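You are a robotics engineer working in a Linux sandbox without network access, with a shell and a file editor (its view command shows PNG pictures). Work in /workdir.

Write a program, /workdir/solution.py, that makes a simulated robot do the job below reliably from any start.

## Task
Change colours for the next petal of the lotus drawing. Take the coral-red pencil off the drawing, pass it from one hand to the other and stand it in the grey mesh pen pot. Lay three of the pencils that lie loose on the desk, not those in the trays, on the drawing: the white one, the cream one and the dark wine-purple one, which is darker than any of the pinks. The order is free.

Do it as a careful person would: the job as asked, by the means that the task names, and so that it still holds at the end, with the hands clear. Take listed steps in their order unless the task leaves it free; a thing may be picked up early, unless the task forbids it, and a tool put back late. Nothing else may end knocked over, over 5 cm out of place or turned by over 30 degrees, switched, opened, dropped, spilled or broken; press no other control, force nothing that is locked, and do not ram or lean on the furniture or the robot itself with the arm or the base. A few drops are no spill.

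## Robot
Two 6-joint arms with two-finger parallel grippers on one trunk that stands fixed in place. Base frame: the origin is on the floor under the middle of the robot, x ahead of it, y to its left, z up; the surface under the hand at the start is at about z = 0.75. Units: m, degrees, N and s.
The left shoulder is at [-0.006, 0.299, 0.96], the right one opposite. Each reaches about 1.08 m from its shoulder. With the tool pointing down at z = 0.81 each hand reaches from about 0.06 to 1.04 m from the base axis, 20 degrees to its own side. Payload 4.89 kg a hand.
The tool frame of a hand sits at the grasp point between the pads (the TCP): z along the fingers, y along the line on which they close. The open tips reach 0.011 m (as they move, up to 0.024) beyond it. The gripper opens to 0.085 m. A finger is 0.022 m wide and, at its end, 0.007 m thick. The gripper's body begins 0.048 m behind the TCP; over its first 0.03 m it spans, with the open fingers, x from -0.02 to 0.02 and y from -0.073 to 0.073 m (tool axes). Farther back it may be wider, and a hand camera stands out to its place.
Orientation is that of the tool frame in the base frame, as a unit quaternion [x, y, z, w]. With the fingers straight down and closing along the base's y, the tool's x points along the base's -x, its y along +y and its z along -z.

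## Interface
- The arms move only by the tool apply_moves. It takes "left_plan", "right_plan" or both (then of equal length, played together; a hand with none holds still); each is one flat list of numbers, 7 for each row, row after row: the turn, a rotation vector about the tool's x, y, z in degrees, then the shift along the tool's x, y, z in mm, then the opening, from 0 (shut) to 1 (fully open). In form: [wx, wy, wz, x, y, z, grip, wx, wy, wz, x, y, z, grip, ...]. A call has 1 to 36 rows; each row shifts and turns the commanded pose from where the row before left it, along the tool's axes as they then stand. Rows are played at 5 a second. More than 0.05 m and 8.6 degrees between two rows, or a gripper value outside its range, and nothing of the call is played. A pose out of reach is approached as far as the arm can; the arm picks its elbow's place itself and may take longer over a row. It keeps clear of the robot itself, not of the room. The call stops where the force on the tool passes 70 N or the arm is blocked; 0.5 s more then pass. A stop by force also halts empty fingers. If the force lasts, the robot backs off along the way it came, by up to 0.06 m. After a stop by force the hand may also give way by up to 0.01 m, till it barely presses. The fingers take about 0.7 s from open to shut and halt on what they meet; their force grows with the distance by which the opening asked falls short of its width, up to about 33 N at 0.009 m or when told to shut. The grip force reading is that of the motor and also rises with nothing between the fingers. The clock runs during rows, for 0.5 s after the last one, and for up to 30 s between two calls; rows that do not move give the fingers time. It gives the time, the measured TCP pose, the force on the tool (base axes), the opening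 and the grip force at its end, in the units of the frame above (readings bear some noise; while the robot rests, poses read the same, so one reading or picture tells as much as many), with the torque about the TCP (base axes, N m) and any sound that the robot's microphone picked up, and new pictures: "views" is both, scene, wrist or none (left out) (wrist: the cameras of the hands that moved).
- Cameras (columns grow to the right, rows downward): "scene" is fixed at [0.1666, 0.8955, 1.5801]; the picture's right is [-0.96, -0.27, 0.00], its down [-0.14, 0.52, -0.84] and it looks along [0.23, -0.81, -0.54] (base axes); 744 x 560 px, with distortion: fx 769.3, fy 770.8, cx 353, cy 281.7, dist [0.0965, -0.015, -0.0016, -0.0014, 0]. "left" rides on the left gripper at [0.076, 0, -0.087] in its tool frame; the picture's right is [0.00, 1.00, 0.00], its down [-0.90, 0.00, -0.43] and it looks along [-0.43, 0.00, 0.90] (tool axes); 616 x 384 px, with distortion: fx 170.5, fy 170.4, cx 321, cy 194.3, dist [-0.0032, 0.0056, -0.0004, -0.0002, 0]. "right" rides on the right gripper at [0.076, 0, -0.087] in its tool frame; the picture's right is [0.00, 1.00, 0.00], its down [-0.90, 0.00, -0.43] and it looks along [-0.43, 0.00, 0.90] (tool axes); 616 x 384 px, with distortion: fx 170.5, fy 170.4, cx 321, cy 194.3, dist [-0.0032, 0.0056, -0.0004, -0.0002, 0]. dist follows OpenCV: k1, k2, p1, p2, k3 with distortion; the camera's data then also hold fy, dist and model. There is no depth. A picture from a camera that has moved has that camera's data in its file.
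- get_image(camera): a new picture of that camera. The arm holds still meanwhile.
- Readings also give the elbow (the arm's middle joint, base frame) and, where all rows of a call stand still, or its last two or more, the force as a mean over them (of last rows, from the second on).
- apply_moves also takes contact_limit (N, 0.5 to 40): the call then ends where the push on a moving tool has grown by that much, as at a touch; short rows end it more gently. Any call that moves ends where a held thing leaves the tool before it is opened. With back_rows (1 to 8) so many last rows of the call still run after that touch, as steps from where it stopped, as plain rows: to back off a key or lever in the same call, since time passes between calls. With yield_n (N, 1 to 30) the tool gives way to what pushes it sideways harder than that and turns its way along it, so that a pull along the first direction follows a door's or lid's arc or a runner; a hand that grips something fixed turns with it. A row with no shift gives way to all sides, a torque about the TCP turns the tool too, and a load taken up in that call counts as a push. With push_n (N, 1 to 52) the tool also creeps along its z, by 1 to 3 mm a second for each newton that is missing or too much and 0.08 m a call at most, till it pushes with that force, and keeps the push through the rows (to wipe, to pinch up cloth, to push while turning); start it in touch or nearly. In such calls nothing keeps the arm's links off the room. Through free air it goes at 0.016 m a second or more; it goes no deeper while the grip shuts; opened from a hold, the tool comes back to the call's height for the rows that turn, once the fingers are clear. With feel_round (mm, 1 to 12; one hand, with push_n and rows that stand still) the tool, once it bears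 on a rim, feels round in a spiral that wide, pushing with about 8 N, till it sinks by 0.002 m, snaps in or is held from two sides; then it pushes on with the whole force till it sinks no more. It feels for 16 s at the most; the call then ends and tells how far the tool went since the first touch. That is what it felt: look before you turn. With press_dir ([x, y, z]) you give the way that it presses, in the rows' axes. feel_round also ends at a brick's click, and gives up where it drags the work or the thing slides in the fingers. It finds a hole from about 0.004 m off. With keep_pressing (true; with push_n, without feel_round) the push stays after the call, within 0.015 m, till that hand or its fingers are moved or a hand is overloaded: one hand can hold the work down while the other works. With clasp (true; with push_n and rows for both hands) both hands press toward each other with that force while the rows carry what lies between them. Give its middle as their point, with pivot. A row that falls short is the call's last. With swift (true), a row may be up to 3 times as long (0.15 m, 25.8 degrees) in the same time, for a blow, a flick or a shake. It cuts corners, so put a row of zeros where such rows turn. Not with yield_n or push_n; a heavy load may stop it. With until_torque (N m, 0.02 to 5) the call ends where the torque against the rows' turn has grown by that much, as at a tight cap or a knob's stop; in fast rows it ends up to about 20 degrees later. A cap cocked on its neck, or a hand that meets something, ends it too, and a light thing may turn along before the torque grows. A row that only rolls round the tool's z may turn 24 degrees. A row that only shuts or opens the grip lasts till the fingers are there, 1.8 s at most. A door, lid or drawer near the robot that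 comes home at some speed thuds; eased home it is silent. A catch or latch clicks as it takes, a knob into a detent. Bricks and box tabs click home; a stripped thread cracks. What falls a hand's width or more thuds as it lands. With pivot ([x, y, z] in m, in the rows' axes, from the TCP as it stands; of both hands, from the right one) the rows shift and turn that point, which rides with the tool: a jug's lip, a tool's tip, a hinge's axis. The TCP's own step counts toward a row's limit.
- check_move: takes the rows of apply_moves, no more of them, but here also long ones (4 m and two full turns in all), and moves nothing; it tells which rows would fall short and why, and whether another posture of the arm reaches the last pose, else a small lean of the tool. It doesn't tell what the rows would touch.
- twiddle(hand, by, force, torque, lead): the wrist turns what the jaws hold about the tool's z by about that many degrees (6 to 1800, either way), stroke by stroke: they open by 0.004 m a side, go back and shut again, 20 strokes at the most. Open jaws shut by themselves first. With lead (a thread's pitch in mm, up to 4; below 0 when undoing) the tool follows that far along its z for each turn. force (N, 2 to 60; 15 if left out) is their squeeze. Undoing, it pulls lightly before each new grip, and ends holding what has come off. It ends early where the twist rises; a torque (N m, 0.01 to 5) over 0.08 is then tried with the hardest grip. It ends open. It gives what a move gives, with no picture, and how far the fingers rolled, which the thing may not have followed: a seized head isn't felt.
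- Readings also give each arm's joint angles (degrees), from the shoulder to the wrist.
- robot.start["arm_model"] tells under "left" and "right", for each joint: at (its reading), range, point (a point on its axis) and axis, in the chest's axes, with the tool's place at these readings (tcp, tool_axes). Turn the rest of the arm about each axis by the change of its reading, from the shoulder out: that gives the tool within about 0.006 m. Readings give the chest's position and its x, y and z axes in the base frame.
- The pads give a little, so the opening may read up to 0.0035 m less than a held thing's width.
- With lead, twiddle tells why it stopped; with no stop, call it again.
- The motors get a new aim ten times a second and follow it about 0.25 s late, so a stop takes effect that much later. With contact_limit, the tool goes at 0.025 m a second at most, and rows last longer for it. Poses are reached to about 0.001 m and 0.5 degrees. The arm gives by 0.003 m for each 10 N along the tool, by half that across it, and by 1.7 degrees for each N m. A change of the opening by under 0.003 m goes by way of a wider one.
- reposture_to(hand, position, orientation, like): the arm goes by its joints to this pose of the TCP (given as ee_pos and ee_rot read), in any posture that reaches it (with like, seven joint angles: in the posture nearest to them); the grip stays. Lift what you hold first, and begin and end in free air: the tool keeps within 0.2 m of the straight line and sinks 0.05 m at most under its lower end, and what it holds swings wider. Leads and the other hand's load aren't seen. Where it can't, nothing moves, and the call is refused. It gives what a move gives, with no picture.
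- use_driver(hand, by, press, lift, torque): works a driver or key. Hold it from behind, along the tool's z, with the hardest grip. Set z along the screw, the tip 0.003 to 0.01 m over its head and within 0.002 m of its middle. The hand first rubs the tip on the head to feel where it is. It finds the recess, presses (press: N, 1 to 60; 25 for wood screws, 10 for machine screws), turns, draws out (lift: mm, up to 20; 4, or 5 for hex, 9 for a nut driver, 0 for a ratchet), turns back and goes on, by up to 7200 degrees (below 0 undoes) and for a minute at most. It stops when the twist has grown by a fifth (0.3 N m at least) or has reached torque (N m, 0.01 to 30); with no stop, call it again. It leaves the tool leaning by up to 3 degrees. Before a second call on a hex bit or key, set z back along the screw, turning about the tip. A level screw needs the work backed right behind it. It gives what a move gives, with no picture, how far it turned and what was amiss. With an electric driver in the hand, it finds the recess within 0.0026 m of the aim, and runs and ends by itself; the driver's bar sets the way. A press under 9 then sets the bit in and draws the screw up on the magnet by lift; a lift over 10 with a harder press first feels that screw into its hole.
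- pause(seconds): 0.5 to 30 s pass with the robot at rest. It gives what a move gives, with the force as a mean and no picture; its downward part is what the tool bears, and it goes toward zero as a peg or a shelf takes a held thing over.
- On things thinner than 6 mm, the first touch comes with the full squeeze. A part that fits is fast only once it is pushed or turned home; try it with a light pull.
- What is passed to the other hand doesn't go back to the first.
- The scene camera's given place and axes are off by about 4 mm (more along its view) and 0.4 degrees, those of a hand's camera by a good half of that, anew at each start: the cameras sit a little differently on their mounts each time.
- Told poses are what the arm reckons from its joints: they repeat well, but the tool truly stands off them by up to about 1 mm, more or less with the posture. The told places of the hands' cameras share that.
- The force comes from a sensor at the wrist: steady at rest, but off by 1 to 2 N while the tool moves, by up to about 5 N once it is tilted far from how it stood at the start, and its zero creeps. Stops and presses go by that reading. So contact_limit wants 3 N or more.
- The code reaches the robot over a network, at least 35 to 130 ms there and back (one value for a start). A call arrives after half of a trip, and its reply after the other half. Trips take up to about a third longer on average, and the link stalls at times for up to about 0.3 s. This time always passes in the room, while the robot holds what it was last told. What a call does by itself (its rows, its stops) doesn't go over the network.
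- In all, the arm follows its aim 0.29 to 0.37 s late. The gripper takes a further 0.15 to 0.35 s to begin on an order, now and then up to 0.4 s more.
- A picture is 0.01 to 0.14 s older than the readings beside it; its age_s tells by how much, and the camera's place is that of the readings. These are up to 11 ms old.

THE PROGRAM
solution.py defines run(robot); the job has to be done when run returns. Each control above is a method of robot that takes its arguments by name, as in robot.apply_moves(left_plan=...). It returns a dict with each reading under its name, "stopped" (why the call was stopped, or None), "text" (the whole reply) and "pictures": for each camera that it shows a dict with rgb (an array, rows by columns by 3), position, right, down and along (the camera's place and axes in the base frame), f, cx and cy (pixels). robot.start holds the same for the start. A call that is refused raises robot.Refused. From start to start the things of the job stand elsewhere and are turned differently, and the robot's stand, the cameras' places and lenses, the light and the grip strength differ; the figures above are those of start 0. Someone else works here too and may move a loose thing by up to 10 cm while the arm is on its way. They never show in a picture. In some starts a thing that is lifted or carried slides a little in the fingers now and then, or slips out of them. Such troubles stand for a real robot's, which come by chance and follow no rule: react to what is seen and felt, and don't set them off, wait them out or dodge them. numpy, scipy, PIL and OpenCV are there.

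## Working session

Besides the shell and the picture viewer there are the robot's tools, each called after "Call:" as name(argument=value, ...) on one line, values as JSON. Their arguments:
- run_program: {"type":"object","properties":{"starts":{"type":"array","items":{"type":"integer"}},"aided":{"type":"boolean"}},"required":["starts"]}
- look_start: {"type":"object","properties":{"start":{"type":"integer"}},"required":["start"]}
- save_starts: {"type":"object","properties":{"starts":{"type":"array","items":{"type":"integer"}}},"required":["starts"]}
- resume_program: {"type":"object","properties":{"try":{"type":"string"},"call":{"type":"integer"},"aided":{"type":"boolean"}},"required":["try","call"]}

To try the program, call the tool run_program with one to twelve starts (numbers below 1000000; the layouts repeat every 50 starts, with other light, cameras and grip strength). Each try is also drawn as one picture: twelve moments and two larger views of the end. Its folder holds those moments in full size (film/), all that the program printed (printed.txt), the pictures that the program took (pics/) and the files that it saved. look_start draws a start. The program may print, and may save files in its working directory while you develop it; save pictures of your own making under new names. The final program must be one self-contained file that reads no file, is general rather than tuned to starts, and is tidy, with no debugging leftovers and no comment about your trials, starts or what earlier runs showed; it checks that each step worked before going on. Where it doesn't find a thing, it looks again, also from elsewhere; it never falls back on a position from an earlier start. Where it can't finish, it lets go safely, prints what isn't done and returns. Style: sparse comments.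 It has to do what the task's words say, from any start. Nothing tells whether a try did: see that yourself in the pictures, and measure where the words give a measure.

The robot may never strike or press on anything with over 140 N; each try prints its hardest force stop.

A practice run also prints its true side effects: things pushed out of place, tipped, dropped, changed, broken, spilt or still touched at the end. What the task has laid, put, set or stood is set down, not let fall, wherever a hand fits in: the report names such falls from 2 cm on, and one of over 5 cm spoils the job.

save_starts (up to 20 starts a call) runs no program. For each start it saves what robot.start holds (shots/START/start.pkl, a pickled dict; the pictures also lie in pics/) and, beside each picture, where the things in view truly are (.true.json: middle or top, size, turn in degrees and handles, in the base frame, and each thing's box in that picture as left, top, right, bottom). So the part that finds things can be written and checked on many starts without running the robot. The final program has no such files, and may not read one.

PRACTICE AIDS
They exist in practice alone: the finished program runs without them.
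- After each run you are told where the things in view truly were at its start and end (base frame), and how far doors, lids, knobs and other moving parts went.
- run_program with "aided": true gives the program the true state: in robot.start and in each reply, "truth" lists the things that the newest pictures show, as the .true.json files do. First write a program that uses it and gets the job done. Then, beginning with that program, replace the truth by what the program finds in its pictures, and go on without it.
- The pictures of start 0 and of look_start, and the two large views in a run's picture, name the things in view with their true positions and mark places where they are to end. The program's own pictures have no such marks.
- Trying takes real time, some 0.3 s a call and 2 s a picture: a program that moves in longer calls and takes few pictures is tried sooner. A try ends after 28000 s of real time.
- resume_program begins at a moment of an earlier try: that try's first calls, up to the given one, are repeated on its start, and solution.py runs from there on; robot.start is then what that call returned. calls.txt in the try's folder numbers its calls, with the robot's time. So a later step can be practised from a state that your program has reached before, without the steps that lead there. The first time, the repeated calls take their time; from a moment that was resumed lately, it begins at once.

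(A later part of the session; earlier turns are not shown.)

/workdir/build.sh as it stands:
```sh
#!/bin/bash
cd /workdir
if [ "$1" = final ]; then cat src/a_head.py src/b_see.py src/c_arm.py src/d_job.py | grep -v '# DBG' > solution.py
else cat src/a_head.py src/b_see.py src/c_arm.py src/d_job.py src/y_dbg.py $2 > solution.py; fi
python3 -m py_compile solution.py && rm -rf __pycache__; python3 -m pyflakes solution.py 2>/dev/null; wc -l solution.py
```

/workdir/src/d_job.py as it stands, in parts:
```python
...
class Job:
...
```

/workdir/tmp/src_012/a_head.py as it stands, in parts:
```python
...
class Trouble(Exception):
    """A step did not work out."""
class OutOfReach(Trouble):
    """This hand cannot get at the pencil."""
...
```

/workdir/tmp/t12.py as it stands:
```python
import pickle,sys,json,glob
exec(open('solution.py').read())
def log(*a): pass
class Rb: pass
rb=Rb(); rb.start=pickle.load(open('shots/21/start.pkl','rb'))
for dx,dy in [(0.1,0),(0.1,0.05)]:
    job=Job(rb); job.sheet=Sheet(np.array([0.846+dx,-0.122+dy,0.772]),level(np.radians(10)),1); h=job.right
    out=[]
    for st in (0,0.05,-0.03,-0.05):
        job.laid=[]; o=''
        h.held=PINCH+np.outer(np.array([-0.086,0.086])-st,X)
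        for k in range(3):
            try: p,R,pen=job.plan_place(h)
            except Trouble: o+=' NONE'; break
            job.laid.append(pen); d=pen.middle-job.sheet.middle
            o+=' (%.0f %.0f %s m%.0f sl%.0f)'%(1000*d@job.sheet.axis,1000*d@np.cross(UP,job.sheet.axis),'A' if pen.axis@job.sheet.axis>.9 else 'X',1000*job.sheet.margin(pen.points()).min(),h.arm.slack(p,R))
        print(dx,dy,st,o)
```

```bash
cd /workdir; python3 tmp/t12.py
```

```text
0.1 0 0  (-40 -0 A m27 sl28) (-30 -40 A m37 sl25) (-40 40 A m27 sl24)
0.1 0 0.05  (-30 -0 A m37 sl45) (-30 -40 A m37 sl47) (-30 40 A m37 sl42)
0.1 0 -0.03  (-50 -20 A m16 sl17) (-50 -60 A m16 sl20) (-50 -90 A m17 sl22)
0.1 0 -0.05  (-30 -0 X m29 sl26) (-70 -0 X m30 sl38) (-110 -0 X m29 sl52)
0.1 0.05 0  (-50 0 A m16 sl23) (-40 -40 A m27 sl22) (-40 -80 A m27 sl26)
0.1 0.05 0.05  (-30 0 A m37 sl38) (-30 -40 A m37 sl41) (-30 40 A m37 sl34)
0.1 0.05 -0.03  (-50 0 X m30 sl27) (-90 -0 X m30 sl39) (-130 -0 X m23 sl53)
0.1 0.05 -0.05  (-50 0 X m30 sl29) (-90 -0 X m30 sl37) (-130 -0 X m23 sl51)
```

Call:
run_program(starts=[31,32,33,34,151,204,257,310,363,416,471,524])

```text
start 31: the program ran to its end; ended at 177 s after 107 calls; force stops 0; side effects: none; picture: runs/013_start31/film.png
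truly, at the start (base frame, m): neon coral pencil middle [0.879, -0.215, 0.776], turned -104.0 degrees; pen pot middle [0.526, 0.182, 0.799], turned -24.0 degrees; white pencil middle [0.481, -0.262, 0.754], turned 39.0 degrees; lotus drawing middle [0.896, -0.122, 0.772], its own corners [[0.726, -0.034, 0.772], [0.766, -0.262, 0.772], [1.066, -0.209, 0.772], [1.026, 0.018, 0.772]], 100% lying open; cream pencil middle [0.371, -0.075, 0.754], turned 113.0 degrees; mulberry pencil middle [0.505, 0.01, 0.754], turned 155.0 degrees; tangerine pencil middle [0.626, -0.446, 0.754], turned -88.0 degrees; magenta pencil middle [0.652, -0.438, 0.754], turned -91.0 degrees; pumpkin pencil middle [0.717, 0.14, 0.757], turned -104.0 degrees; blush pencil middle [0.725, 0.139, 0.757], turned -104.0 degrees; rose pink pencil middle [0.678, -0.43, 0.754], turned -87.0 degrees; peach pencil middle [0.733, 0.136, 0.757], turned -104.0 degrees; salmon pencil middle [0.741, 0.135, 0.757], turned -104.0 degrees; jasmine yellow pencil middle [0.788, 0.122, 0.757], turned -104.0 degrees; amber pencil middle [0.706, 0.04, 0.754], turned -12.0 degrees; marigold pencil middle [0.804, 0.12, 0.757], turned -104.0 degrees
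truly, at the end (base frame, m): neon coral pencil middle [0.524, 0.197, 0.826], turned -85.0 degrees; pen pot middle [0.526, 0.181, 0.799], turned -24.0 degrees; white pencil middle [0.87, -0.134, 0.776], turned 10.0 degrees; lotus drawing middle [0.897, -0.124, 0.772], its own corners [[0.726, -0.037, 0.772], [0.767, -0.265, 0.772], [1.068, -0.21, 0.772], [1.026, 0.017, 0.772]], 100% lying open; cream pencil middle [0.86, -0.09, 0.776], turned 10.0 degrees; mulberry pencil middle [0.876, -0.18, 0.776], turned -170.0 degrees; tangerine pencil middle [0.626, -0.446, 0.754], turned -88.0 degrees; magenta pencil middle [0.652, -0.438, 0.754], turned -91.0 degrees; binder clip's jaw middle [0.701, 0.591, 0.766], turned to -0.0 degrees (shut 0.0, open 40.0); binder clip middle [0.696, 0.588, 0.757], turned -60.0 degrees; rose pink pencil middle [0.678, -0.43, 0.754], turned -87.0 degrees; eraser middle [0.7, -0.6, 0.756], turned -65.0 degrees
truly, parts that move: binder clip's jaw turns from 0 (shut) to 40 (open) degrees: -0 at the start, -0 to -0 on the way, -0 at the end; sketchbook cover turns from 0 (shut) to 185 (open) degrees: -0 at the start, -0 to -0 on the way, -0 at the end

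start 32: the program ran to its end; ended at 172 s after 106 calls; force stops 0; side effects: none; picture: runs/013_start32/film.png
truly, at the start (base frame, m): neon coral pencil middle [0.879, -0.215, 0.776], turned -104.0 degrees; pen pot middle [0.491, 0.295, 0.799], turned 25.0 degrees; white pencil middle [0.382, -0.356, 0.754], turned 32.0 degrees; lotus drawing middle [0.896, -0.122, 0.772], its own corners [[0.726, -0.034, 0.772], [0.766, -0.262, 0.772], [1.066, -0.21, 0.772], [1.026, 0.018, 0.772]], 100% lying open; cream pencil middle [0.441, 0.165, 0.754], turned 6.0 degrees; mulberry pencil middle [0.376, -0.036, 0.754], turned 70.0 degrees; magenta pencil middle [0.652, -0.438, 0.754], turned -91.0 degrees; tangerine pencil middle [0.626, -0.446, 0.754], turned -88.0 degrees; rose pink pencil middle [0.678, -0.43, 0.754], turned -87.0 degrees; spruce pencil middle [0.776, -0.304, 0.754], turned 28.0 degrees; jet black pencil middle [0.789, -0.416, 0.768], turned 93.0 degrees; carmine pencil middle [0.657, -0.12, 0.754], turned -92.0 degrees; olive green pencil middle [0.792, -0.328, 0.754], turned 21.0 degrees; peat pencil middle [0.797, -0.415, 0.768], turned 93.0 degrees; fuchsia pencil middle [0.636, -0.106, 0.754], turned -89.0 degrees; pumpkin pencil middle [0.717, 0.14, 0.757], turned -104.0 degrees
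truly, at the end (base frame, m): neon coral pencil middle [0.492, 0.31, 0.826], turned -90.0 degrees; pen pot middle [0.492, 0.293, 0.799], turned 25.0 degrees; white pencil middle [0.853, -0.127, 0.776], turned 9.0 degrees; lotus drawing middle [0.896, -0.121, 0.772], its own corners [[0.727, -0.032, 0.772], [0.765, -0.26, 0.772], [1.066, -0.21, 0.772], [1.028, 0.018, 0.772]], 100% lying open; cream pencil middle [0.859, -0.087, 0.776], turned 10.0 degrees; mulberry pencil middle [0.869, -0.164, 0.776], turned 10.0 degrees; tangerine pencil middle [0.626, -0.446, 0.754], turned -88.0 degrees; magenta pencil middle [0.652, -0.438, 0.754], turned -91.0 degrees; binder clip's jaw middle [0.701, 0.591, 0.766], turned to -0.0 degrees (shut 0.0, open 40.0); binder clip middle [0.697, 0.588, 0.757], turned -60.0 degrees; eraser middle [0.7, -0.6, 0.756], turned -65.0 degrees; rose pink pencil middle [0.678, -0.43, 0.754], turned -87.0 degrees
truly, parts that move: binder clip's jaw turns from 0 (shut) to 40 (open) degrees: -0 at the start, -0 to -0 on the way, -0 at the end; sketchbook cover turns from 0 (shut) to 185 (open) degrees: -0 at the start, -0 to -0 on the way, -0 at the end; binder clip's jaw turns from 0 (shut) to 40 (open) degrees: -0 at the start, -0 to -0 on the way, -0 at the end; binder clip's jaw turns from 0 (shut) to 40 (open) degrees: -0 at the start, -0 to -0 on the way, -0 at the end; swatch book cover turns from 0 (shut) to 185 (open) degrees: -0 at the start, -0 to -0 on the way, -0 at the end

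start 33: the program ran to its end; ended at 175 s after 107 calls; force stops 0; side effects: none; picture: runs/013_start33/film.png
truly, at the start (base frame, m): neon coral pencil middle [0.929, -0.215, 0.776], turned -104.0 degrees; pen pot middle [0.557, 0.348, 0.799], turned 147.0 degrees; white pencil middle [0.498, -0.429, 0.754], turned -158.0 degrees; lotus drawing middle [0.946, -0.122, 0.772], its own corners [[0.776, -0.034, 0.772], [0.816, -0.262, 0.772], [1.116, -0.21, 0.772], [1.076, 0.018, 0.772]], 100% lying open; cream pencil middle [0.449, -0.121, 0.754], turned -137.0 degrees; mulberry pencil middle [0.59, -0.096, 0.754], turned 46.0 degrees; tangerine pencil middle [0.676, -0.446, 0.754], turned -88.0 degrees; magenta pencil middle [0.702, -0.438, 0.754], turned -91.0 degrees; rose pink pencil middle [0.728, -0.43, 0.754], turned -87.0 degrees; jet black pencil middle [0.839, -0.416, 0.768], turned 93.0 degrees; peat pencil middle [0.847, -0.415, 0.768], turned 93.0 degrees; spruce pencil middle [0.826, -0.304, 0.754], turned 28.0 degrees; iron grey pencil middle [0.855, -0.416, 0.768], turned 93.0 degrees; olive green pencil middle [0.842, -0.328, 0.754], turned 21.0 degrees; swatch book cover middle [0.843, -0.444, 0.76], turned to -0.0 degrees (shut 0.0, open 185.0); soot pencil middle [0.863, -0.414, 0.768], turned 93.0 degrees
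truly, at the end (base frame, m): neon coral pencil middle [0.559, 0.364, 0.826], turned -92.0 degrees; pen pot middle [0.557, 0.347, 0.799], turned 147.0 degrees; white pencil middle [0.918, -0.131, 0.776], turned -171.0 degrees; lotus drawing middle [0.946, -0.123, 0.772], its own corners [[0.776, -0.036, 0.772], [0.816, -0.263, 0.772], [1.117, -0.21, 0.772], [1.076, 0.018, 0.772]], 100% lying open; cream pencil middle [0.927, -0.18, 0.776], turned -171.0 degrees; mulberry pencil middle [0.899, -0.091, 0.776], turned 9.0 degrees; tangerine pencil middle [0.676, -0.446, 0.754], turned -88.0 degrees
truly, parts that move: swatch book cover turns from 0 (shut) to 185 (open) degrees: -0 at the start, -0 to -0 on the way, -0 at the end; sketchbook cover turns from 0 (shut) to 185 (open) degrees: -0 at the start, -0 to -0 on the way, -0 at the end; binder clip's jaw turns from 0 (shut) to 40 (open) degrees: -0 at the start, -0 to -0 on the way, -0 at the end; binder clip's jaw turns from 0 (shut) to 40 (open) degrees: -0 at the start, -0 to -0 on the way, -0 at the end; binder clip's jaw turns from 0 (shut) to 40 (open) degrees: -0 at the start, -0 to -0 on the way, -0 at the end

start 34: the program ran to its end; ended at 180 s after 105 calls; force stops 0; side effects: none; picture: runs/013_start34/film.png
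truly, at the start (base frame, m): neon coral pencil middle [0.829, -0.215, 0.776], turned -104.0 degrees; pen pot middle [0.523, 0.32, 0.799], turned -169.0 degrees; white pencil middle [0.457, -0.303, 0.754], turned 87.0 degrees; lotus drawing middle [0.846, -0.122, 0.772], its own corners [[0.676, -0.034, 0.772], [0.716, -0.262, 0.772], [1.016, -0.209, 0.772], [0.976, 0.018, 0.772]], 100% lying open; cream pencil middle [0.358, -0.018, 0.754], turned -1.0 degrees; mulberry pencil middle [0.343, -0.199, 0.754], turned 50.0 degrees; tangerine pencil middle [0.576, -0.446, 0.754], turned -88.0 degrees; magenta pencil middle [0.602, -0.438, 0.754], turned -91.0 degrees; rose pink pencil middle [0.628, -0.43, 0.754], turned -87.0 degrees; jet black pencil middle [0.739, -0.416, 0.768], turned 93.0 degrees; peat pencil middle [0.747, -0.415, 0.768], turned 93.0 degrees; iron grey pencil middle [0.755, -0.415, 0.768], turned 93.0 degrees; pumpkin pencil middle [0.667, 0.14, 0.757], turned -104.0 degrees; blush pencil middle [0.675, 0.139, 0.757], turned -104.0 degrees; swatch book cover middle [0.743, -0.444, 0.76], turned to -0.0 degrees (shut 0.0, open 185.0); soot pencil middle [0.763, -0.414, 0.768], turned 93.0 degrees
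truly, at the end (base frame, m): neon coral pencil middle [0.523, 0.335, 0.826], turned -87.0 degrees; pen pot middle [0.523, 0.319, 0.799], turned -169.0 degrees; white pencil middle [0.818, -0.131, 0.776], turned 10.0 degrees; lotus drawing middle [0.846, -0.122, 0.772], its own corners [[0.676, -0.034, 0.772], [0.716, -0.262, 0.772], [1.016, -0.209, 0.772], [0.976, 0.019, 0.772]], 100% lying open; cream pencil middle [0.811, -0.09, 0.776], turned 10.0 degrees; mulberry pencil middle [0.826, -0.18, 0.776], turned 10.0 degrees; tangerine pencil middle [0.576, -0.446, 0.754], turned -88.0 degrees; magenta pencil middle [0.602, -0.438, 0.754], turned -91.0 degrees; binder clip's jaw middle [0.651, 0.591, 0.766], turned to -0.0 degrees (shut 0.0, open 40.0); binder clip middle [0.646, 0.588, 0.757], turned -60.0 degrees; eraser middle [0.65, -0.6, 0.756], turned -65.0 degrees; rose pink pencil middle [0.628, -0.43, 0.754], turned -87.0 degrees; binder clip's jaw middle [0.69, 0.641, 0.766], turned to -0.0 degrees (shut 0.0, open 40.0); blending stump middle [0.589, -0.76, 0.755], turned -82.0 degrees; binder clip middle [0.691, 0.636, 0.757], turned 10.0 degrees
truly, parts that move: swatch book cover turns from 0 (shut) to 185 (open) degrees: -0 at the start, -0 to -0 on the way, -0 at the end; binder clip's jaw turns from 0 (shut) to 40 (open) degrees: -0 at the start, -0 to -0 on the way, -0 at the end; binder clip's jaw turns from 0 (shut) to 40 (open) degrees: -0 at the start, -0 to -0 on the way, -0 at the end; sketchbook cover turns from 0 (shut) to 185 (open) degrees: -0 at the start, -0 to -0 on the way, -0 at the end; binder clip's jaw turns from 0 (shut) to 40 (open) degrees: -0 at the start, -0 to -0 on the way, -0 at the end

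start 151: the program ran to its end; ended at 172 s after 107 calls; force stops 0; side effects: none; picture: runs/013_start151/film.png
truly, at the start (base frame, m): neon coral pencil middle [0.829, -0.215, 0.776], turned -104.0 degrees; pen pot middle [0.356, 0.22, 0.799], turned 148.0 degrees; white pencil middle [0.316, -0.284, 0.754], turned 66.0 degrees; lotus drawing middle [0.846, -0.122, 0.772], its own corners [[0.676, -0.034, 0.772], [0.716, -0.262, 0.772], [1.016, -0.21, 0.772], [0.976, 0.018, 0.772]], 100% lying open; cream pencil middle [0.404, 0.081, 0.754], turned -133.0 degrees; mulberry pencil middle [0.41, -0.258, 0.754], turned 87.0 degrees; amber pencil middle [0.656, 0.04, 0.754], turned -12.0 degrees; burnt umber pencil middle [0.652, 0.024, 0.754], turned -12.0 degrees; pumpkin pencil middle [0.667, 0.14, 0.757], turned -104.0 degrees; blush pencil middle [0.675, 0.139, 0.757], turned -104.0 degrees; lemon yellow pencil middle [0.657, 0.005, 0.754], turned -11.0 degrees; sunflower pencil middle [0.663, 0.013, 0.754], turned -11.0 degrees; peach pencil middle [0.683, 0.136, 0.757], turned -104.0 degrees; yellow ochre pencil middle [0.677, 0.027, 0.754], turned -12.0 degrees; salmon pencil middle [0.691, 0.134, 0.757], turned -104.0 degrees; jasmine yellow pencil middle [0.738, 0.122, 0.757], turned -104.0 degrees
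truly, at the end (base frame, m): neon coral pencil middle [0.368, 0.229, 0.827], turned -126.0 degrees; pen pot middle [0.355, 0.218, 0.799], turned 148.0 degrees; white pencil middle [0.817, -0.128, 0.776], turned 10.0 degrees; lotus drawing middle [0.846, -0.122, 0.772], its own corners [[0.677, -0.034, 0.772], [0.716, -0.261, 0.772], [1.016, -0.21, 0.772], [0.977, 0.018, 0.772]], 100% lying open; cream pencil middle [0.825, -0.165, 0.776], turned -170.0 degrees; mulberry pencil middle [0.807, -0.091, 0.776], turned 10.0 degrees; tangerine pencil middle [0.576, -0.446, 0.754], turned -88.0 degrees; magenta pencil middle [0.602, -0.438, 0.754], turned -91.0 degrees; eraser middle [0.65, -0.6, 0.756], turned -65.0 degrees; binder clip middle [0.647, 0.588, 0.757], turned -60.0 degrees; rose pink pencil middle [0.628, -0.43, 0.754], turned -87.0 degrees; blending stump middle [0.589, -0.76, 0.755], turned -82.0 degrees; binder clip middle [0.691, 0.636, 0.757], turned 10.0 degrees
truly, parts that move: binder clip's jaw turns from 0 (shut) to 40 (open) degrees: -0 at the start, -0 to -0 on the way, -0 at the end; binder clip's jaw turns from 0 (shut) to 40 (open) degrees: -0 at the start, -0 to -0 on the way, -0 at the end; sketchbook cover turns from 0 (shut) to 185 (open) degrees: -0 at the start, -0 to -0 on the way, -0 at the end; binder clip's jaw turns from 0 (shut) to 40 (open) degrees: -0 at the start, -0 to -0 on the way, -0 at the end

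start 204: the program ran to its end; ended at 174 s after 105 calls; force stops 0; side effects: none; picture: runs/013_start204/film.png
truly, at the start (base frame, m): neon coral pencil middle [0.929, -0.215, 0.776], turned -104.0 degrees; pen pot middle [0.471, 0.327, 0.799], turned -107.0 degrees; white pencil middle [0.573, -0.375, 0.754], turned -160.0 degrees; lotus drawing middle [0.946, -0.122, 0.772], its own corners [[0.776, -0.034, 0.772], [0.816, -0.262, 0.772], [1.116, -0.209, 0.772], [1.076, 0.018, 0.772]], 100% lying open; cream pencil middle [0.576, 0.047, 0.754], turned 41.0 degrees; mulberry pencil middle [0.472, -0.177, 0.754], turned 159.0 degrees; pumpkin pencil middle [0.767, 0.14, 0.757], turned -104.0 degrees; blush pencil middle [0.775, 0.139, 0.757], turned -104.0 degrees; tangerine pencil middle [0.676, -0.446, 0.754], turned -88.0 degrees; peach pencil middle [0.783, 0.136, 0.757], turned -104.0 degrees; magenta pencil middle [0.702, -0.438, 0.754], turned -91.0 degrees; salmon pencil middle [0.791, 0.135, 0.757], turned -104.0 degrees; rose pink pencil middle [0.728, -0.43, 0.754], turned -87.0 degrees; amber pencil middle [0.756, 0.04, 0.754], turned -12.0 degrees; jasmine yellow pencil middle [0.838, 0.122, 0.757], turned -104.0 degrees; burnt umber pencil middle [0.752, 0.024, 0.754], turned -12.0 degrees
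truly, at the end (base frame, m): neon coral pencil middle [0.469, 0.342, 0.826], turned -87.0 degrees; pen pot middle [0.471, 0.326, 0.799], turned -107.0 degrees; white pencil middle [0.91, -0.136, 0.776], turned -170.0 degrees; lotus drawing middle [0.947, -0.125, 0.772], its own corners [[0.776, -0.039, 0.772], [0.818, -0.267, 0.772], [1.118, -0.211, 0.772], [1.076, 0.016, 0.772]], 100% lying open; cream pencil middle [0.901, -0.104, 0.776], turned 10.0 degrees; mulberry pencil middle [0.925, -0.18, 0.776], turned -170.0 degrees; tangerine pencil middle [0.676, -0.446, 0.754], turned -88.0 degrees
truly, parts that move: sketchbook cover turns from 0 (shut) to 185 (open) degrees: -0 at the start, -0 to -0 on the way, -0 at the end; binder clip's jaw turns from 0 (shut) to 40 (open) degrees: -0 at the start, -0 to -0 on the way, -0 at the end; binder clip's jaw turns from 0 (shut) to 40 (open) degrees: -0 at the start, -0 to -0 on the way, -0 at the end; binder clip's jaw turns from 0 (shut) to 40 (open) degrees: -0 at the start, -0 to -0 on the way, -0 at the end; swatch book cover turns from 0 (shut) to 185 (open) degrees: -0 at the start, -0 to -0 on the way, -0 at the end

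start 257: the program ran to its end; ended at 179 s after 108 calls; force stops 0; side effects: none; picture: runs/013_start257/film.png
truly, at the start (base frame, m): neon coral pencil middle [0.879, -0.265, 0.776], turned -104.0 degrees; pen pot middle [0.386, 0.179, 0.799], turned -109.0 degrees; white pencil middle [0.429, -0.456, 0.754], turned -66.0 degrees; lotus drawing middle [0.896, -0.172, 0.772], its own corners [[0.726, -0.084, 0.772], [0.766, -0.312, 0.772], [1.066, -0.26, 0.772], [1.026, -0.032, 0.772]], 100% lying open; cream pencil middle [0.506, -0.04, 0.754], turned -95.0 degrees; mulberry pencil middle [0.42, -0.009, 0.754], turned 54.0 degrees; pumpkin pencil middle [0.717, 0.09, 0.757], turned -104.0 degrees; blush pencil middle [0.725, 0.089, 0.757], turned -104.0 degrees; peach pencil middle [0.733, 0.086, 0.757], turned -104.0 degrees; salmon pencil middle [0.741, 0.084, 0.757], turned -104.0 degrees; amber pencil middle [0.706, -0.01, 0.754], turned -12.0 degrees; burnt umber pencil middle [0.702, -0.026, 0.754], turned -12.0 degrees; sunflower pencil middle [0.713, -0.037, 0.754], turned -11.0 degrees; yellow ochre pencil middle [0.727, -0.023, 0.754], turned -12.0 degrees; jasmine yellow pencil middle [0.788, 0.072, 0.757], turned -104.0 degrees; lemon yellow pencil middle [0.707, -0.045, 0.754], turned -11.0 degrees
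truly, at the end (base frame, m): neon coral pencil middle [0.385, 0.193, 0.826], turned -84.0 degrees; pen pot middle [0.387, 0.177, 0.799], turned -109.0 degrees; white pencil middle [0.863, -0.18, 0.776], turned 10.0 degrees; lotus drawing middle [0.896, -0.172, 0.772], its own corners [[0.726, -0.085, 0.772], [0.766, -0.312, 0.772], [1.066, -0.26, 0.772], [1.026, -0.032, 0.772]], 100% lying open; cream pencil middle [0.859, -0.14, 0.776], turned -170.0 degrees; mulberry pencil middle [0.872, -0.23, 0.776], turned 10.0 degrees; tangerine pencil middle [0.626, -0.496, 0.754], turned -88.0 degrees; magenta pencil middle [0.652, -0.488, 0.754], turned -91.0 degrees; binder clip's jaw middle [0.701, 0.541, 0.766], turned to -0.0 degrees (shut 0.0, open 40.0); rose pink pencil middle [0.678, -0.48, 0.754], turned -87.0 degrees; binder clip middle [0.697, 0.538, 0.757], turned -60.0 degrees
truly, parts that move: binder clip's jaw turns from 0 (shut) to 40 (open) degrees: -0 at the start, -0 to -0 on the way, -0 at the end; sketchbook cover turns from 0 (shut) to 185 (open) degrees: -0 at the start, -0 to -0 on the way, -0 at the end; swatch book cover turns from 0 (shut) to 185 (open) degrees: -0 at the start, -0 to -0 on the way, -0 at the end

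start 310: the program ran to its end; ended at 174 s after 107 calls; force stops 0; side effects: none; picture: runs/013_start310/film.png
truly, at the start (base frame, m): neon coral pencil middle [0.879, -0.215, 0.776], turned -104.0 degrees; pen pot middle [0.586, 0.271, 0.799], turned -52.0 degrees; white pencil middle [0.519, -0.35, 0.754], turned -117.0 degrees; lotus drawing middle [0.896, -0.122, 0.772], its own corners [[0.726, -0.034, 0.772], [0.766, -0.262, 0.772], [1.066, -0.209, 0.772], [1.026, 0.018, 0.772]], 100% lying open; cream pencil middle [0.402, -0.017, 0.754], turned -76.0 degrees; mulberry pencil middle [0.397, -0.3, 0.754], turned -124.0 degrees; pumpkin pencil middle [0.717, 0.14, 0.757], turned -104.0 degrees; blush pencil middle [0.725, 0.139, 0.757], turned -104.0 degrees; peach pencil middle [0.733, 0.136, 0.757], turned -104.0 degrees; amber pencil middle [0.706, 0.04, 0.754], turned -12.0 degrees; salmon pencil middle [0.741, 0.135, 0.757], turned -104.0 degrees; burnt umber pencil middle [0.702, 0.024, 0.754], turned -12.0 degrees; lemon yellow pencil middle [0.707, 0.005, 0.754], turned -11.0 degrees; sunflower pencil middle [0.713, 0.013, 0.754], turned -11.0 degrees; yellow ochre pencil middle [0.727, 0.027, 0.754], turned -12.0 degrees; jasmine yellow pencil middle [0.788, 0.122, 0.757], turned -104.0 degrees
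truly, at the end (base frame, m): neon coral pencil middle [0.585, 0.286, 0.826], turned -85.0 degrees; pen pot middle [0.586, 0.27, 0.799], turned -52.0 degrees; white pencil middle [0.868, -0.132, 0.776], turned -170.0 degrees; lotus drawing middle [0.896, -0.124, 0.772], its own corners [[0.726, -0.037, 0.772], [0.767, -0.265, 0.772], [1.067, -0.21, 0.772], [1.026, 0.017, 0.772]], 100% lying open; cream pencil middle [0.861, -0.099, 0.776], turned -170.0 degrees; mulberry pencil middle [0.878, -0.179, 0.776], turned -170.0 degrees; tangerine pencil middle [0.626, -0.446, 0.754], turned -88.0 degrees; magenta pencil middle [0.652, -0.438, 0.754], turned -91.0 degrees; binder clip's jaw middle [0.701, 0.591, 0.766], turned to -0.0 degrees (shut 0.0, open 40.0); eraser middle [0.7, -0.6, 0.756], turned -65.0 degrees; rose pink pencil middle [0.678, -0.43, 0.754], turned -87.0 degrees; binder clip middle [0.696, 0.588, 0.757], turned -60.0 degrees
truly, parts that move: binder clip's jaw turns from 0 (shut) to 40 (open) degrees: -0 at the start, -0 to -0 on the way, -0 at the end; sketchbook cover turns from 0 (shut) to 185 (open) degrees: -0 at the start, -0 to -0 on the way, -0 at the end; binder clip's jaw turns from 0 (shut) to 40 (open) degrees: -0 at the start, -0 to -0 on the way, -0 at the end; binder clip's jaw turns from 0 (shut) to 40 (open) degrees: -0 at the start, -0 to -0 on the way, -0 at the end; swatch book cover turns from 0 (shut) to 185 (open) degrees: -0 at the start, -0 to -0 on the way, -0 at the end

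start 363: the program ran to its end; ended at 182 s after 108 calls; force stops 0; side effects: none; picture: runs/013_start363/film.png
truly, at the start (base frame, m): neon coral pencil middle [0.929, -0.265, 0.776], turned -104.0 degrees; pen pot middle [0.458, 0.381, 0.799], turned -48.0 degrees; white pencil middle [0.577, -0.354, 0.754], turned -94.0 degrees; lotus drawing middle [0.946, -0.172, 0.772], its own corners [[0.776, -0.084, 0.772], [0.816, -0.312, 0.772], [1.116, -0.26, 0.772], [1.076, -0.032, 0.772]], 100% lying open; cream pencil middle [0.595, 0.068, 0.754], turned 19.0 degrees; mulberry pencil middle [0.45, -0.061, 0.754], turned -74.0 degrees; pumpkin pencil middle [0.767, 0.09, 0.757], turned -104.0 degrees; blush pencil middle [0.775, 0.089, 0.757], turned -104.0 degrees; peach pencil middle [0.783, 0.086, 0.757], turned -104.0 degrees; salmon pencil middle [0.791, 0.084, 0.757], turned -104.0 degrees; fuchsia pencil middle [0.686, -0.156, 0.754], turned -89.0 degrees; carmine pencil middle [0.707, -0.17, 0.754], turned -92.0 degrees; colour test sheet middle [0.83, 0.32, 0.75], its own corners [[0.72, 0.386, 0.75], [0.73, 0.239, 0.75], [0.94, 0.253, 0.75], [0.93, 0.401, 0.75]], 100% lying open; jasmine yellow pencil middle [0.838, 0.072, 0.757], turned -104.0 degrees; amber pencil middle [0.756, -0.01, 0.754], turned -12.0 degrees; marigold pencil middle [0.854, 0.07, 0.757], turned -104.0 degrees
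truly, at the end (base frame, m): neon coral pencil middle [0.46, 0.396, 0.826], turned -88.0 degrees; pen pot middle [0.458, 0.38, 0.799], turned -48.0 degrees; white pencil middle [0.919, -0.18, 0.776], turned -170.0 degrees; lotus drawing middle [0.946, -0.172, 0.772], its own corners [[0.776, -0.084, 0.772], [0.815, -0.312, 0.772], [1.116, -0.26, 0.772], [1.076, -0.032, 0.772]], 100% lying open; cream pencil middle [0.908, -0.142, 0.776], turned 10.0 degrees; mulberry pencil middle [0.925, -0.229, 0.776], turned -170.0 degrees; tangerine pencil middle [0.676, -0.496, 0.754], turned -88.0 degrees; magenta pencil middle [0.702, -0.488, 0.754], turned -91.0 degrees
truly, parts that move: binder clip's jaw turns from 0 (shut) to 40 (open) degrees: -0 at the start, -0 to -0 on the way, -0 at the end; sketchbook cover turns from 0 (shut) to 185 (open) degrees: -0 at the start, -0 to -0 on the way, -0 at the end

start 416: the program ran to its end; ended at 176 s after 108 calls; force stops 0; side effects: none; picture: runs/013_start416/film.png
truly, at the start (base frame, m): neon coral pencil middle [0.829, -0.265, 0.776], turned -104.0 degrees; pen pot middle [0.444, 0.187, 0.799], turned -60.0 degrees; white pencil middle [0.517, -0.337, 0.754], turned 113.0 degrees; lotus drawing middle [0.846, -0.172, 0.772], its own corners [[0.676, -0.084, 0.772], [0.716, -0.312, 0.772], [1.016, -0.259, 0.772], [0.976, -0.032, 0.772]], 100% lying open; cream pencil middle [0.53, 0.088, 0.754], turned -4.0 degrees; mulberry pencil middle [0.44, -0.147, 0.754], turned -4.0 degrees; pumpkin pencil middle [0.667, 0.09, 0.757], turned -104.0 degrees; blush pencil middle [0.675, 0.089, 0.757], turned -104.0 degrees; peach pencil middle [0.683, 0.086, 0.757], turned -104.0 degrees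; salmon pencil middle [0.691, 0.085, 0.757], turned -104.0 degrees; jasmine yellow pencil middle [0.738, 0.072, 0.757], turned -104.0 degrees; marigold pencil middle [0.754, 0.07, 0.757], turned -104.0 degrees; tray of warm colour pencils middle [0.758, 0.069, 0.755], turned -104.0 degrees; apricot pencil middle [0.761, 0.067, 0.757], turned -104.0 degrees; coral pencil middle [0.769, 0.066, 0.757], turned -104.0 degrees; poppy red pencil middle [0.777, 0.064, 0.757], turned -104.0 degrees
truly, at the end (base frame, m): neon coral pencil middle [0.445, 0.201, 0.826], turned -89.0 degrees; pen pot middle [0.444, 0.185, 0.799], turned -60.0 degrees; white pencil middle [0.821, -0.176, 0.776], turned -170.0 degrees; lotus drawing middle [0.846, -0.172, 0.772], its own corners [[0.676, -0.084, 0.772], [0.716, -0.312, 0.772], [1.016, -0.259, 0.772], [0.976, -0.032, 0.772]], 100% lying open; cream pencil middle [0.813, -0.137, 0.776], turned 10.0 degrees; mulberry pencil middle [0.829, -0.223, 0.776], turned 10.0 degrees; tangerine pencil middle [0.576, -0.496, 0.754], turned -88.0 degrees; magenta pencil middle [0.602, -0.488, 0.754], turned -91.0 degrees; binder clip's jaw middle [0.651, 0.541, 0.766], turned to -0.0 degrees (shut 0.0, open 40.0); rose pink pencil middle [0.628, -0.48, 0.754], turned -87.0 degrees; binder clip middle [0.646, 0.538, 0.757], turned -60.0 degrees; eraser middle [0.65, -0.65, 0.756], turned -65.0 degrees; binder clip middle [0.691, 0.586, 0.757], turned 10.0 degrees
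truly, parts that move: binder clip's jaw turns from 0 (shut) to 40 (open) degrees: -0 at the start, -0 to -0 on the way, -0 at the end; binder clip's jaw turns from 0 (shut) to 40 (open) degrees: -0 at the start, -0 to -0 on the way, -0 at the end; binder clip's jaw turns from 0 (shut) to 40 (open) degrees: -0 at the start, -0 to -0 on the way, -0 at the end; sketchbook cover turns from 0 (shut) to 185 (open) degrees: -0 at the start, -0 to -0 on the way, -0 at the end

start 471: the program ran to its end; ended at 169 s after 107 calls; force stops 0; side effects: none; picture: runs/013_start471/film.png
truly, at the start (base frame, m): neon coral pencil middle [0.929, -0.165, 0.776], turned -104.0 degrees; pen pot middle [0.42, 0.395, 0.799], turned -123.0 degrees; white pencil middle [0.57, -0.381, 0.754], turned -110.0 degrees; lotus drawing middle [0.946, -0.072, 0.772], its own corners [[0.776, 0.016, 0.772], [0.816, -0.212, 0.772], [1.116, -0.16, 0.772], [1.076, 0.068, 0.772]], 100% lying open; cream pencil middle [0.485, 0.079, 0.754], turned -128.0 degrees; mulberry pencil middle [0.629, -0.145, 0.754], turned -87.0 degrees; pumpkin pencil middle [0.767, 0.19, 0.757], turned -104.0 degrees; blush pencil middle [0.775, 0.189, 0.757], turned -104.0 degrees; amber pencil middle [0.756, 0.09, 0.754], turned -12.0 degrees; burnt umber pencil middle [0.752, 0.074, 0.754], turned -12.0 degrees; peach pencil middle [0.783, 0.186, 0.757], turned -104.0 degrees; salmon pencil middle [0.791, 0.184, 0.757], turned -104.0 degrees; lemon yellow pencil middle [0.757, 0.055, 0.754], turned -11.0 degrees; sunflower pencil middle [0.763, 0.063, 0.754], turned -11.0 degrees; yellow ochre pencil middle [0.777, 0.077, 0.754], turned -12.0 degrees; tangerine pencil middle [0.676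, -0.396, 0.754], turned -88.0 degrees
truly, at the end (base frame, m): neon coral pencil middle [0.422, 0.411, 0.826], turned -89.0 degrees; pen pot middle [0.42, 0.394, 0.799], turned -123.0 degrees; white pencil middle [0.898, -0.082, 0.776], turned -170.0 degrees; lotus drawing middle [0.946, -0.072, 0.772], its own corners [[0.776, 0.015, 0.772], [0.816, -0.212, 0.772], [1.116, -0.16, 0.772], [1.076, 0.068, 0.772]], 100% lying open; cream pencil middle [0.914, -0.129, 0.776], turned -170.0 degrees; mulberry pencil middle [0.923, -0.166, 0.776], turned -170.0 degrees
truly, parts that move: sketchbook cover turns from 0 (shut) to 185 (open) degrees: -0 at the start, -0 to -0 on the way, -0 at the end; swatch book cover turns from 0 (shut) to 185 (open) degrees: -0 at the start, -0 to -0 on the way, -0 at the end

start 524: the program ran to its end; ended at 171 s after 107 calls; force stops 0; side effects: none; picture: runs/013_start524/film.png
truly, at the start (base frame, m): neon coral pencil middle [0.879, -0.165, 0.776], turned -104.0 degrees; pen pot middle [0.602, 0.193, 0.799], turned -131.0 degrees; white pencil middle [0.569, -0.309, 0.754], turned -109.0 degrees; lotus drawing middle [0.896, -0.072, 0.772], its own corners [[0.726, 0.016, 0.772], [0.766, -0.212, 0.772], [1.066, -0.16, 0.772], [1.026, 0.068, 0.772]], 100% lying open; cream pencil middle [0.708, -0.11, 0.754], turned -89.0 degrees; mulberry pencil middle [0.42, -0.057, 0.754], turned 155.0 degrees; tangerine pencil middle [0.626, -0.396, 0.754], turned -88.0 degrees; magenta pencil middle [0.652, -0.388, 0.754], turned -91.0 degrees; rose pink pencil middle [0.678, -0.38, 0.754], turned -87.0 degrees; pumpkin pencil middle [0.717, 0.19, 0.757], turned -104.0 degrees; blush pencil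 middle [0.725, 0.189, 0.757], turned -104.0 degrees; peach pencil middle [0.733, 0.186, 0.757], turned -104.0 degrees; salmon pencil middle [0.741, 0.184, 0.757], turned -104.0 degrees; amber pencil middle [0.706, 0.09, 0.754], turned -12.0 degrees; burnt umber pencil middle [0.702, 0.074, 0.754], turned -12.0 degrees; sunflower pencil middle [0.713, 0.063, 0.754], turned -11.0 degrees
truly, at the end (base frame, m): neon coral pencil middle [0.605, 0.208, 0.826], turned -93.0 degrees; pen pot middle [0.602, 0.192, 0.799], turned -131.0 degrees; white pencil middle [0.864, -0.077, 0.776], turned -169.0 degrees; lotus drawing middle [0.896, -0.072, 0.772], its own corners [[0.726, 0.016, 0.772], [0.766, -0.212, 0.772], [1.066, -0.159, 0.772], [1.026, 0.068, 0.772]], 100% lying open; cream pencil middle [0.855, -0.039, 0.776], turned -169.0 degrees; mulberry pencil middle [0.874, -0.114, 0.776], turned -169.0 degrees; tangerine pencil middle [0.626, -0.396, 0.754], turned -88.0 degrees; blending stump middle [0.639, -0.71, 0.755], turned -82.0 degrees; eraser middle [0.7, -0.55, 0.756], turned -65.0 degrees; magenta pencil middle [0.652, -0.388, 0.754], turned -91.0 degrees
truly, parts that move: binder clip's jaw turns from 0 (shut) to 40 (open) degrees: -0 at the start, -0 to -0 on the way, -0 at the end; sketchbook cover turns from 0 (shut) to 185 (open) degrees: -0 at the start, -0 to -0 on the way, -0 at the end; swatch book cover turns from 0 (shut) to 185 (open) degrees: -0 at the start, -0 to -0 on the way, -0 at the end
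```

```bash
cd /workdir; for d in runs/013_*; do echo "$d: $(cat $d/printed.txt | head -5 | tr '\n' '|')"; grep -h -E "TROUBLE|detour" $d/log.txt | cut -c1-160; done; python3 tmp/t16.py 013
```

```text
runs/013_start151: 
runs/013_start204: 
runs/013_start257: 
runs/013_start31: 
runs/013_start310: 
runs/013_start32: 
runs/013_start33: 
runs/013_start34: 
runs/013_start363: 
runs/013_start416: 
runs/013_start471: 
runs/013_start524: 
aim s 48 [0.78  0.79  0.875 0.91  0.93 ]
butt x 12 [-0.001  0.     0.002  0.004  0.004]
down 36 [0.    0.    0.001 0.002 0.002]
entry d 12 [0.002 0.002 0.003 0.005 0.006]
laid other 1 [0.78 0.78 0.78 0.78 0.78]
laid pale 47 [0.64  0.69  0.76  0.824 0.84 ]
laid wine 24 [0.89 0.89 0.9  0.92 0.92]
locate 33 [0.61  0.672 0.71  0.738 0.76 ]
map-aim 48 [0.    0.001 0.002 0.005 0.007]
near pale L 25 [152.  165.4 170.  174.  176. ]
near pale a 25 [0.99 1.   1.   1.   1.  ]
near pale l 25 [3.17  3.296 3.7   4.098 4.59 ]
near pale s 25 [0.88 0.88 0.9  0.91 0.92]
near pale w 25 [5.5 6.  6.5 7.5 7.5]
near red L 12 [165. 165. 167. 171. 173.]
near red a 12 [0.23 0.23 0.24 0.26 0.26]
near red h 12 [0.07 0.07 0.07 0.08 0.08]
near red l 12 [5.66  5.821 6.24  6.523 6.87 ]
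near red s 12 [0.86 0.86 0.87 0.88 0.88]
near red w 12 [7.5 7.5 7.5 8.  8. ]
near wine L 12 [169.  169.1 171.5 173.  174. ]
near wine a 12 [1. 1. 1. 1. 1.]
near wine h 12 [0.35  0.35  0.365 0.37  0.37 ]
near wine l 12 [2.2   2.233 2.315 2.497 2.55 ]
near wine s 12 [0.77 0.77 0.78 0.79 0.79]
near wine w 12 [5.5  5.55 6.   6.5  6.5 ]
offer off 12 [-0.004 -0.003 -0.001  0.     0.001]
offer score 12 [0.818 0.837 0.98  0.993 1.   ]
offer swing 12 [-0.567 -0.515 -0.103  0.151  0.893]
over 36 [0.332 0.397 0.517 0.643 0.704]
pics 12 [28. 28. 29. 29. 29.]
sheet 24 [0.652 0.681 0.775 0.946 1.029]
standing 12 [1. 1. 1. 1. 1.]
stood 12 [-0.004 -0.004 -0.001  0.002  0.002]
touch 48 [-0.001 -0.001 -0.     0.001  0.002]
```

View /workdir/runs/013_start204/film.png

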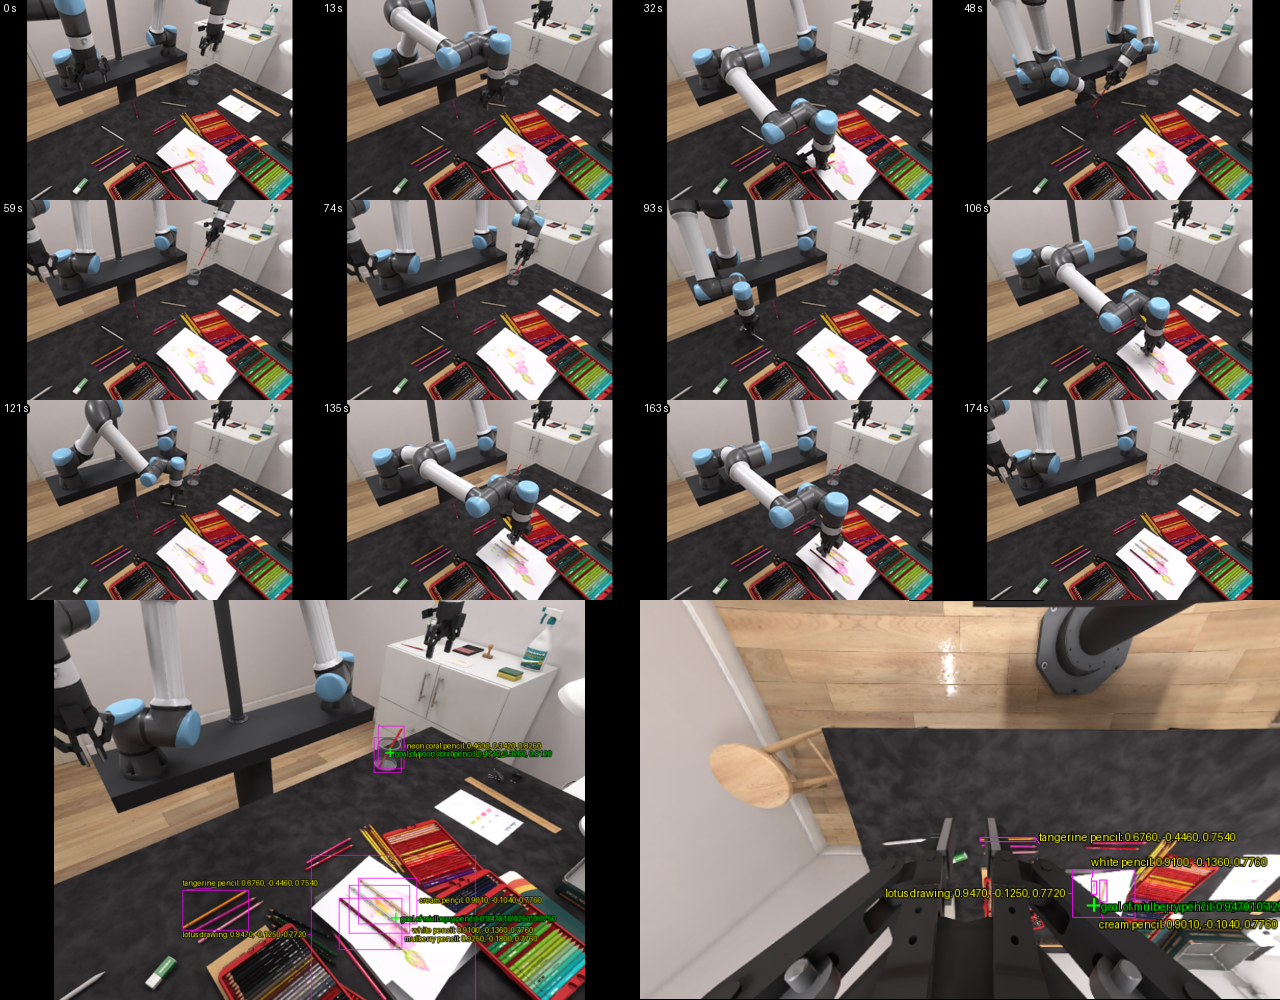

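```bash
cd /workdir; cat tmp/mkfault.py; cat > tmp/fault2.py <<'E'


_plan_stand, _plan_place = Job.plan_stand, Job.plan_place
def plan_stand(self, hand):
    self.nps = getattr(self, "nps", 0) + 1
    if self.nps == 2:
        raise OutOfReach("injected: pot out of reach")
    return _plan_stand(self, hand)
def plan_place(self, hand):
    self.npp = getattr(self, "npp", 0) + 1
    if 2 <= self.npp <= 8:
        raise Trouble("injected: no place")
    return _plan_place(self, hand)
Job.plan_stand, Job.plan_place = plan_stand, plan_place
E
./build.sh dev tmp/fault2.py
```

```text
import sys,pickle,json
plan=eval(sys.argv[1])
keys={}
for st,f in plan.items():
    s=pickle.load(open(f'shots/{st}/start.pkl','rb'))
    keys[tuple(round(float(v),2) for v in (*s['left_ee_pos'],*s['right_ee_pos']))]=f
assert len(keys)==len(plan)
open('tmp/fault.py','w').write('''

FAULTS=%r
import inspect
_init=Job.__init__
def init(self,robot):
    _init(self,robot)
    k=np.array([*robot.start['left_ee_pos'],*robot.start['right_ee_pos']])
    self.faults=[list(f) for f in FAULTS[min(FAULTS,key=lambda q:np.abs(q-k).sum())]]
    self.count={}
    log("FAULTS",self.faults)
Job.__init__=init
def due(job,name):
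    job.count[name]=job.count.get(name,0)+1
    for f in job.faults:
        if f[0]==name and f[1]==job.count[name]:
            log("INJECT",f); return f
_play=Hand.play
def play(self,rows,**o):
    names=[f.function for f in inspect.stack()[1:5]]
    if self.holding and len(rows)>3 and 'travel' in names:
        f=due(self.job,names[names.index('travel')+1])
        if f:
            k=max(1,int(len(rows)*f[2])); _play(self,rows[:k],**o)
            self.job.robot.apply_moves(**{self.side+"_plan":[0,0,0,0,0,0,0.25]*7})
            return _play(self,[[0]*7]*4)
    return _play(self,rows,**o)
Hand.play=play
_seek=Job.seek
def seek(self,hand,kind):
    f=due(self,'early')
    if f:
        for p in self.loose:
            if p.kind==kind: p.middle=p.middle+[f[2],f[3],0]
    p,n=_seek(self,hand,kind)
    f=due(self,'late')
    if f: p=replace(p,middle=p.middle+[f[2],f[3],0])
    return p,n
Job.seek=seek
_stand=Job.stand
def stand(self):
    f=due(self,'pot')
    if f: self.pot=self.pot+[f[2],f[3],0]
    _stand(self)
Job.stand=stand
_pp=Job.plan_place
def plan_place(self,hand):
    f=due(self,'sheet')
    if f: self.sheet=replace(self.sheet,middle=self.sheet.middle+[f[2],f[3],0])
    return _pp(self,hand)
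Job.plan_place=plan_place
'''%keys)
1133 solution.py
```

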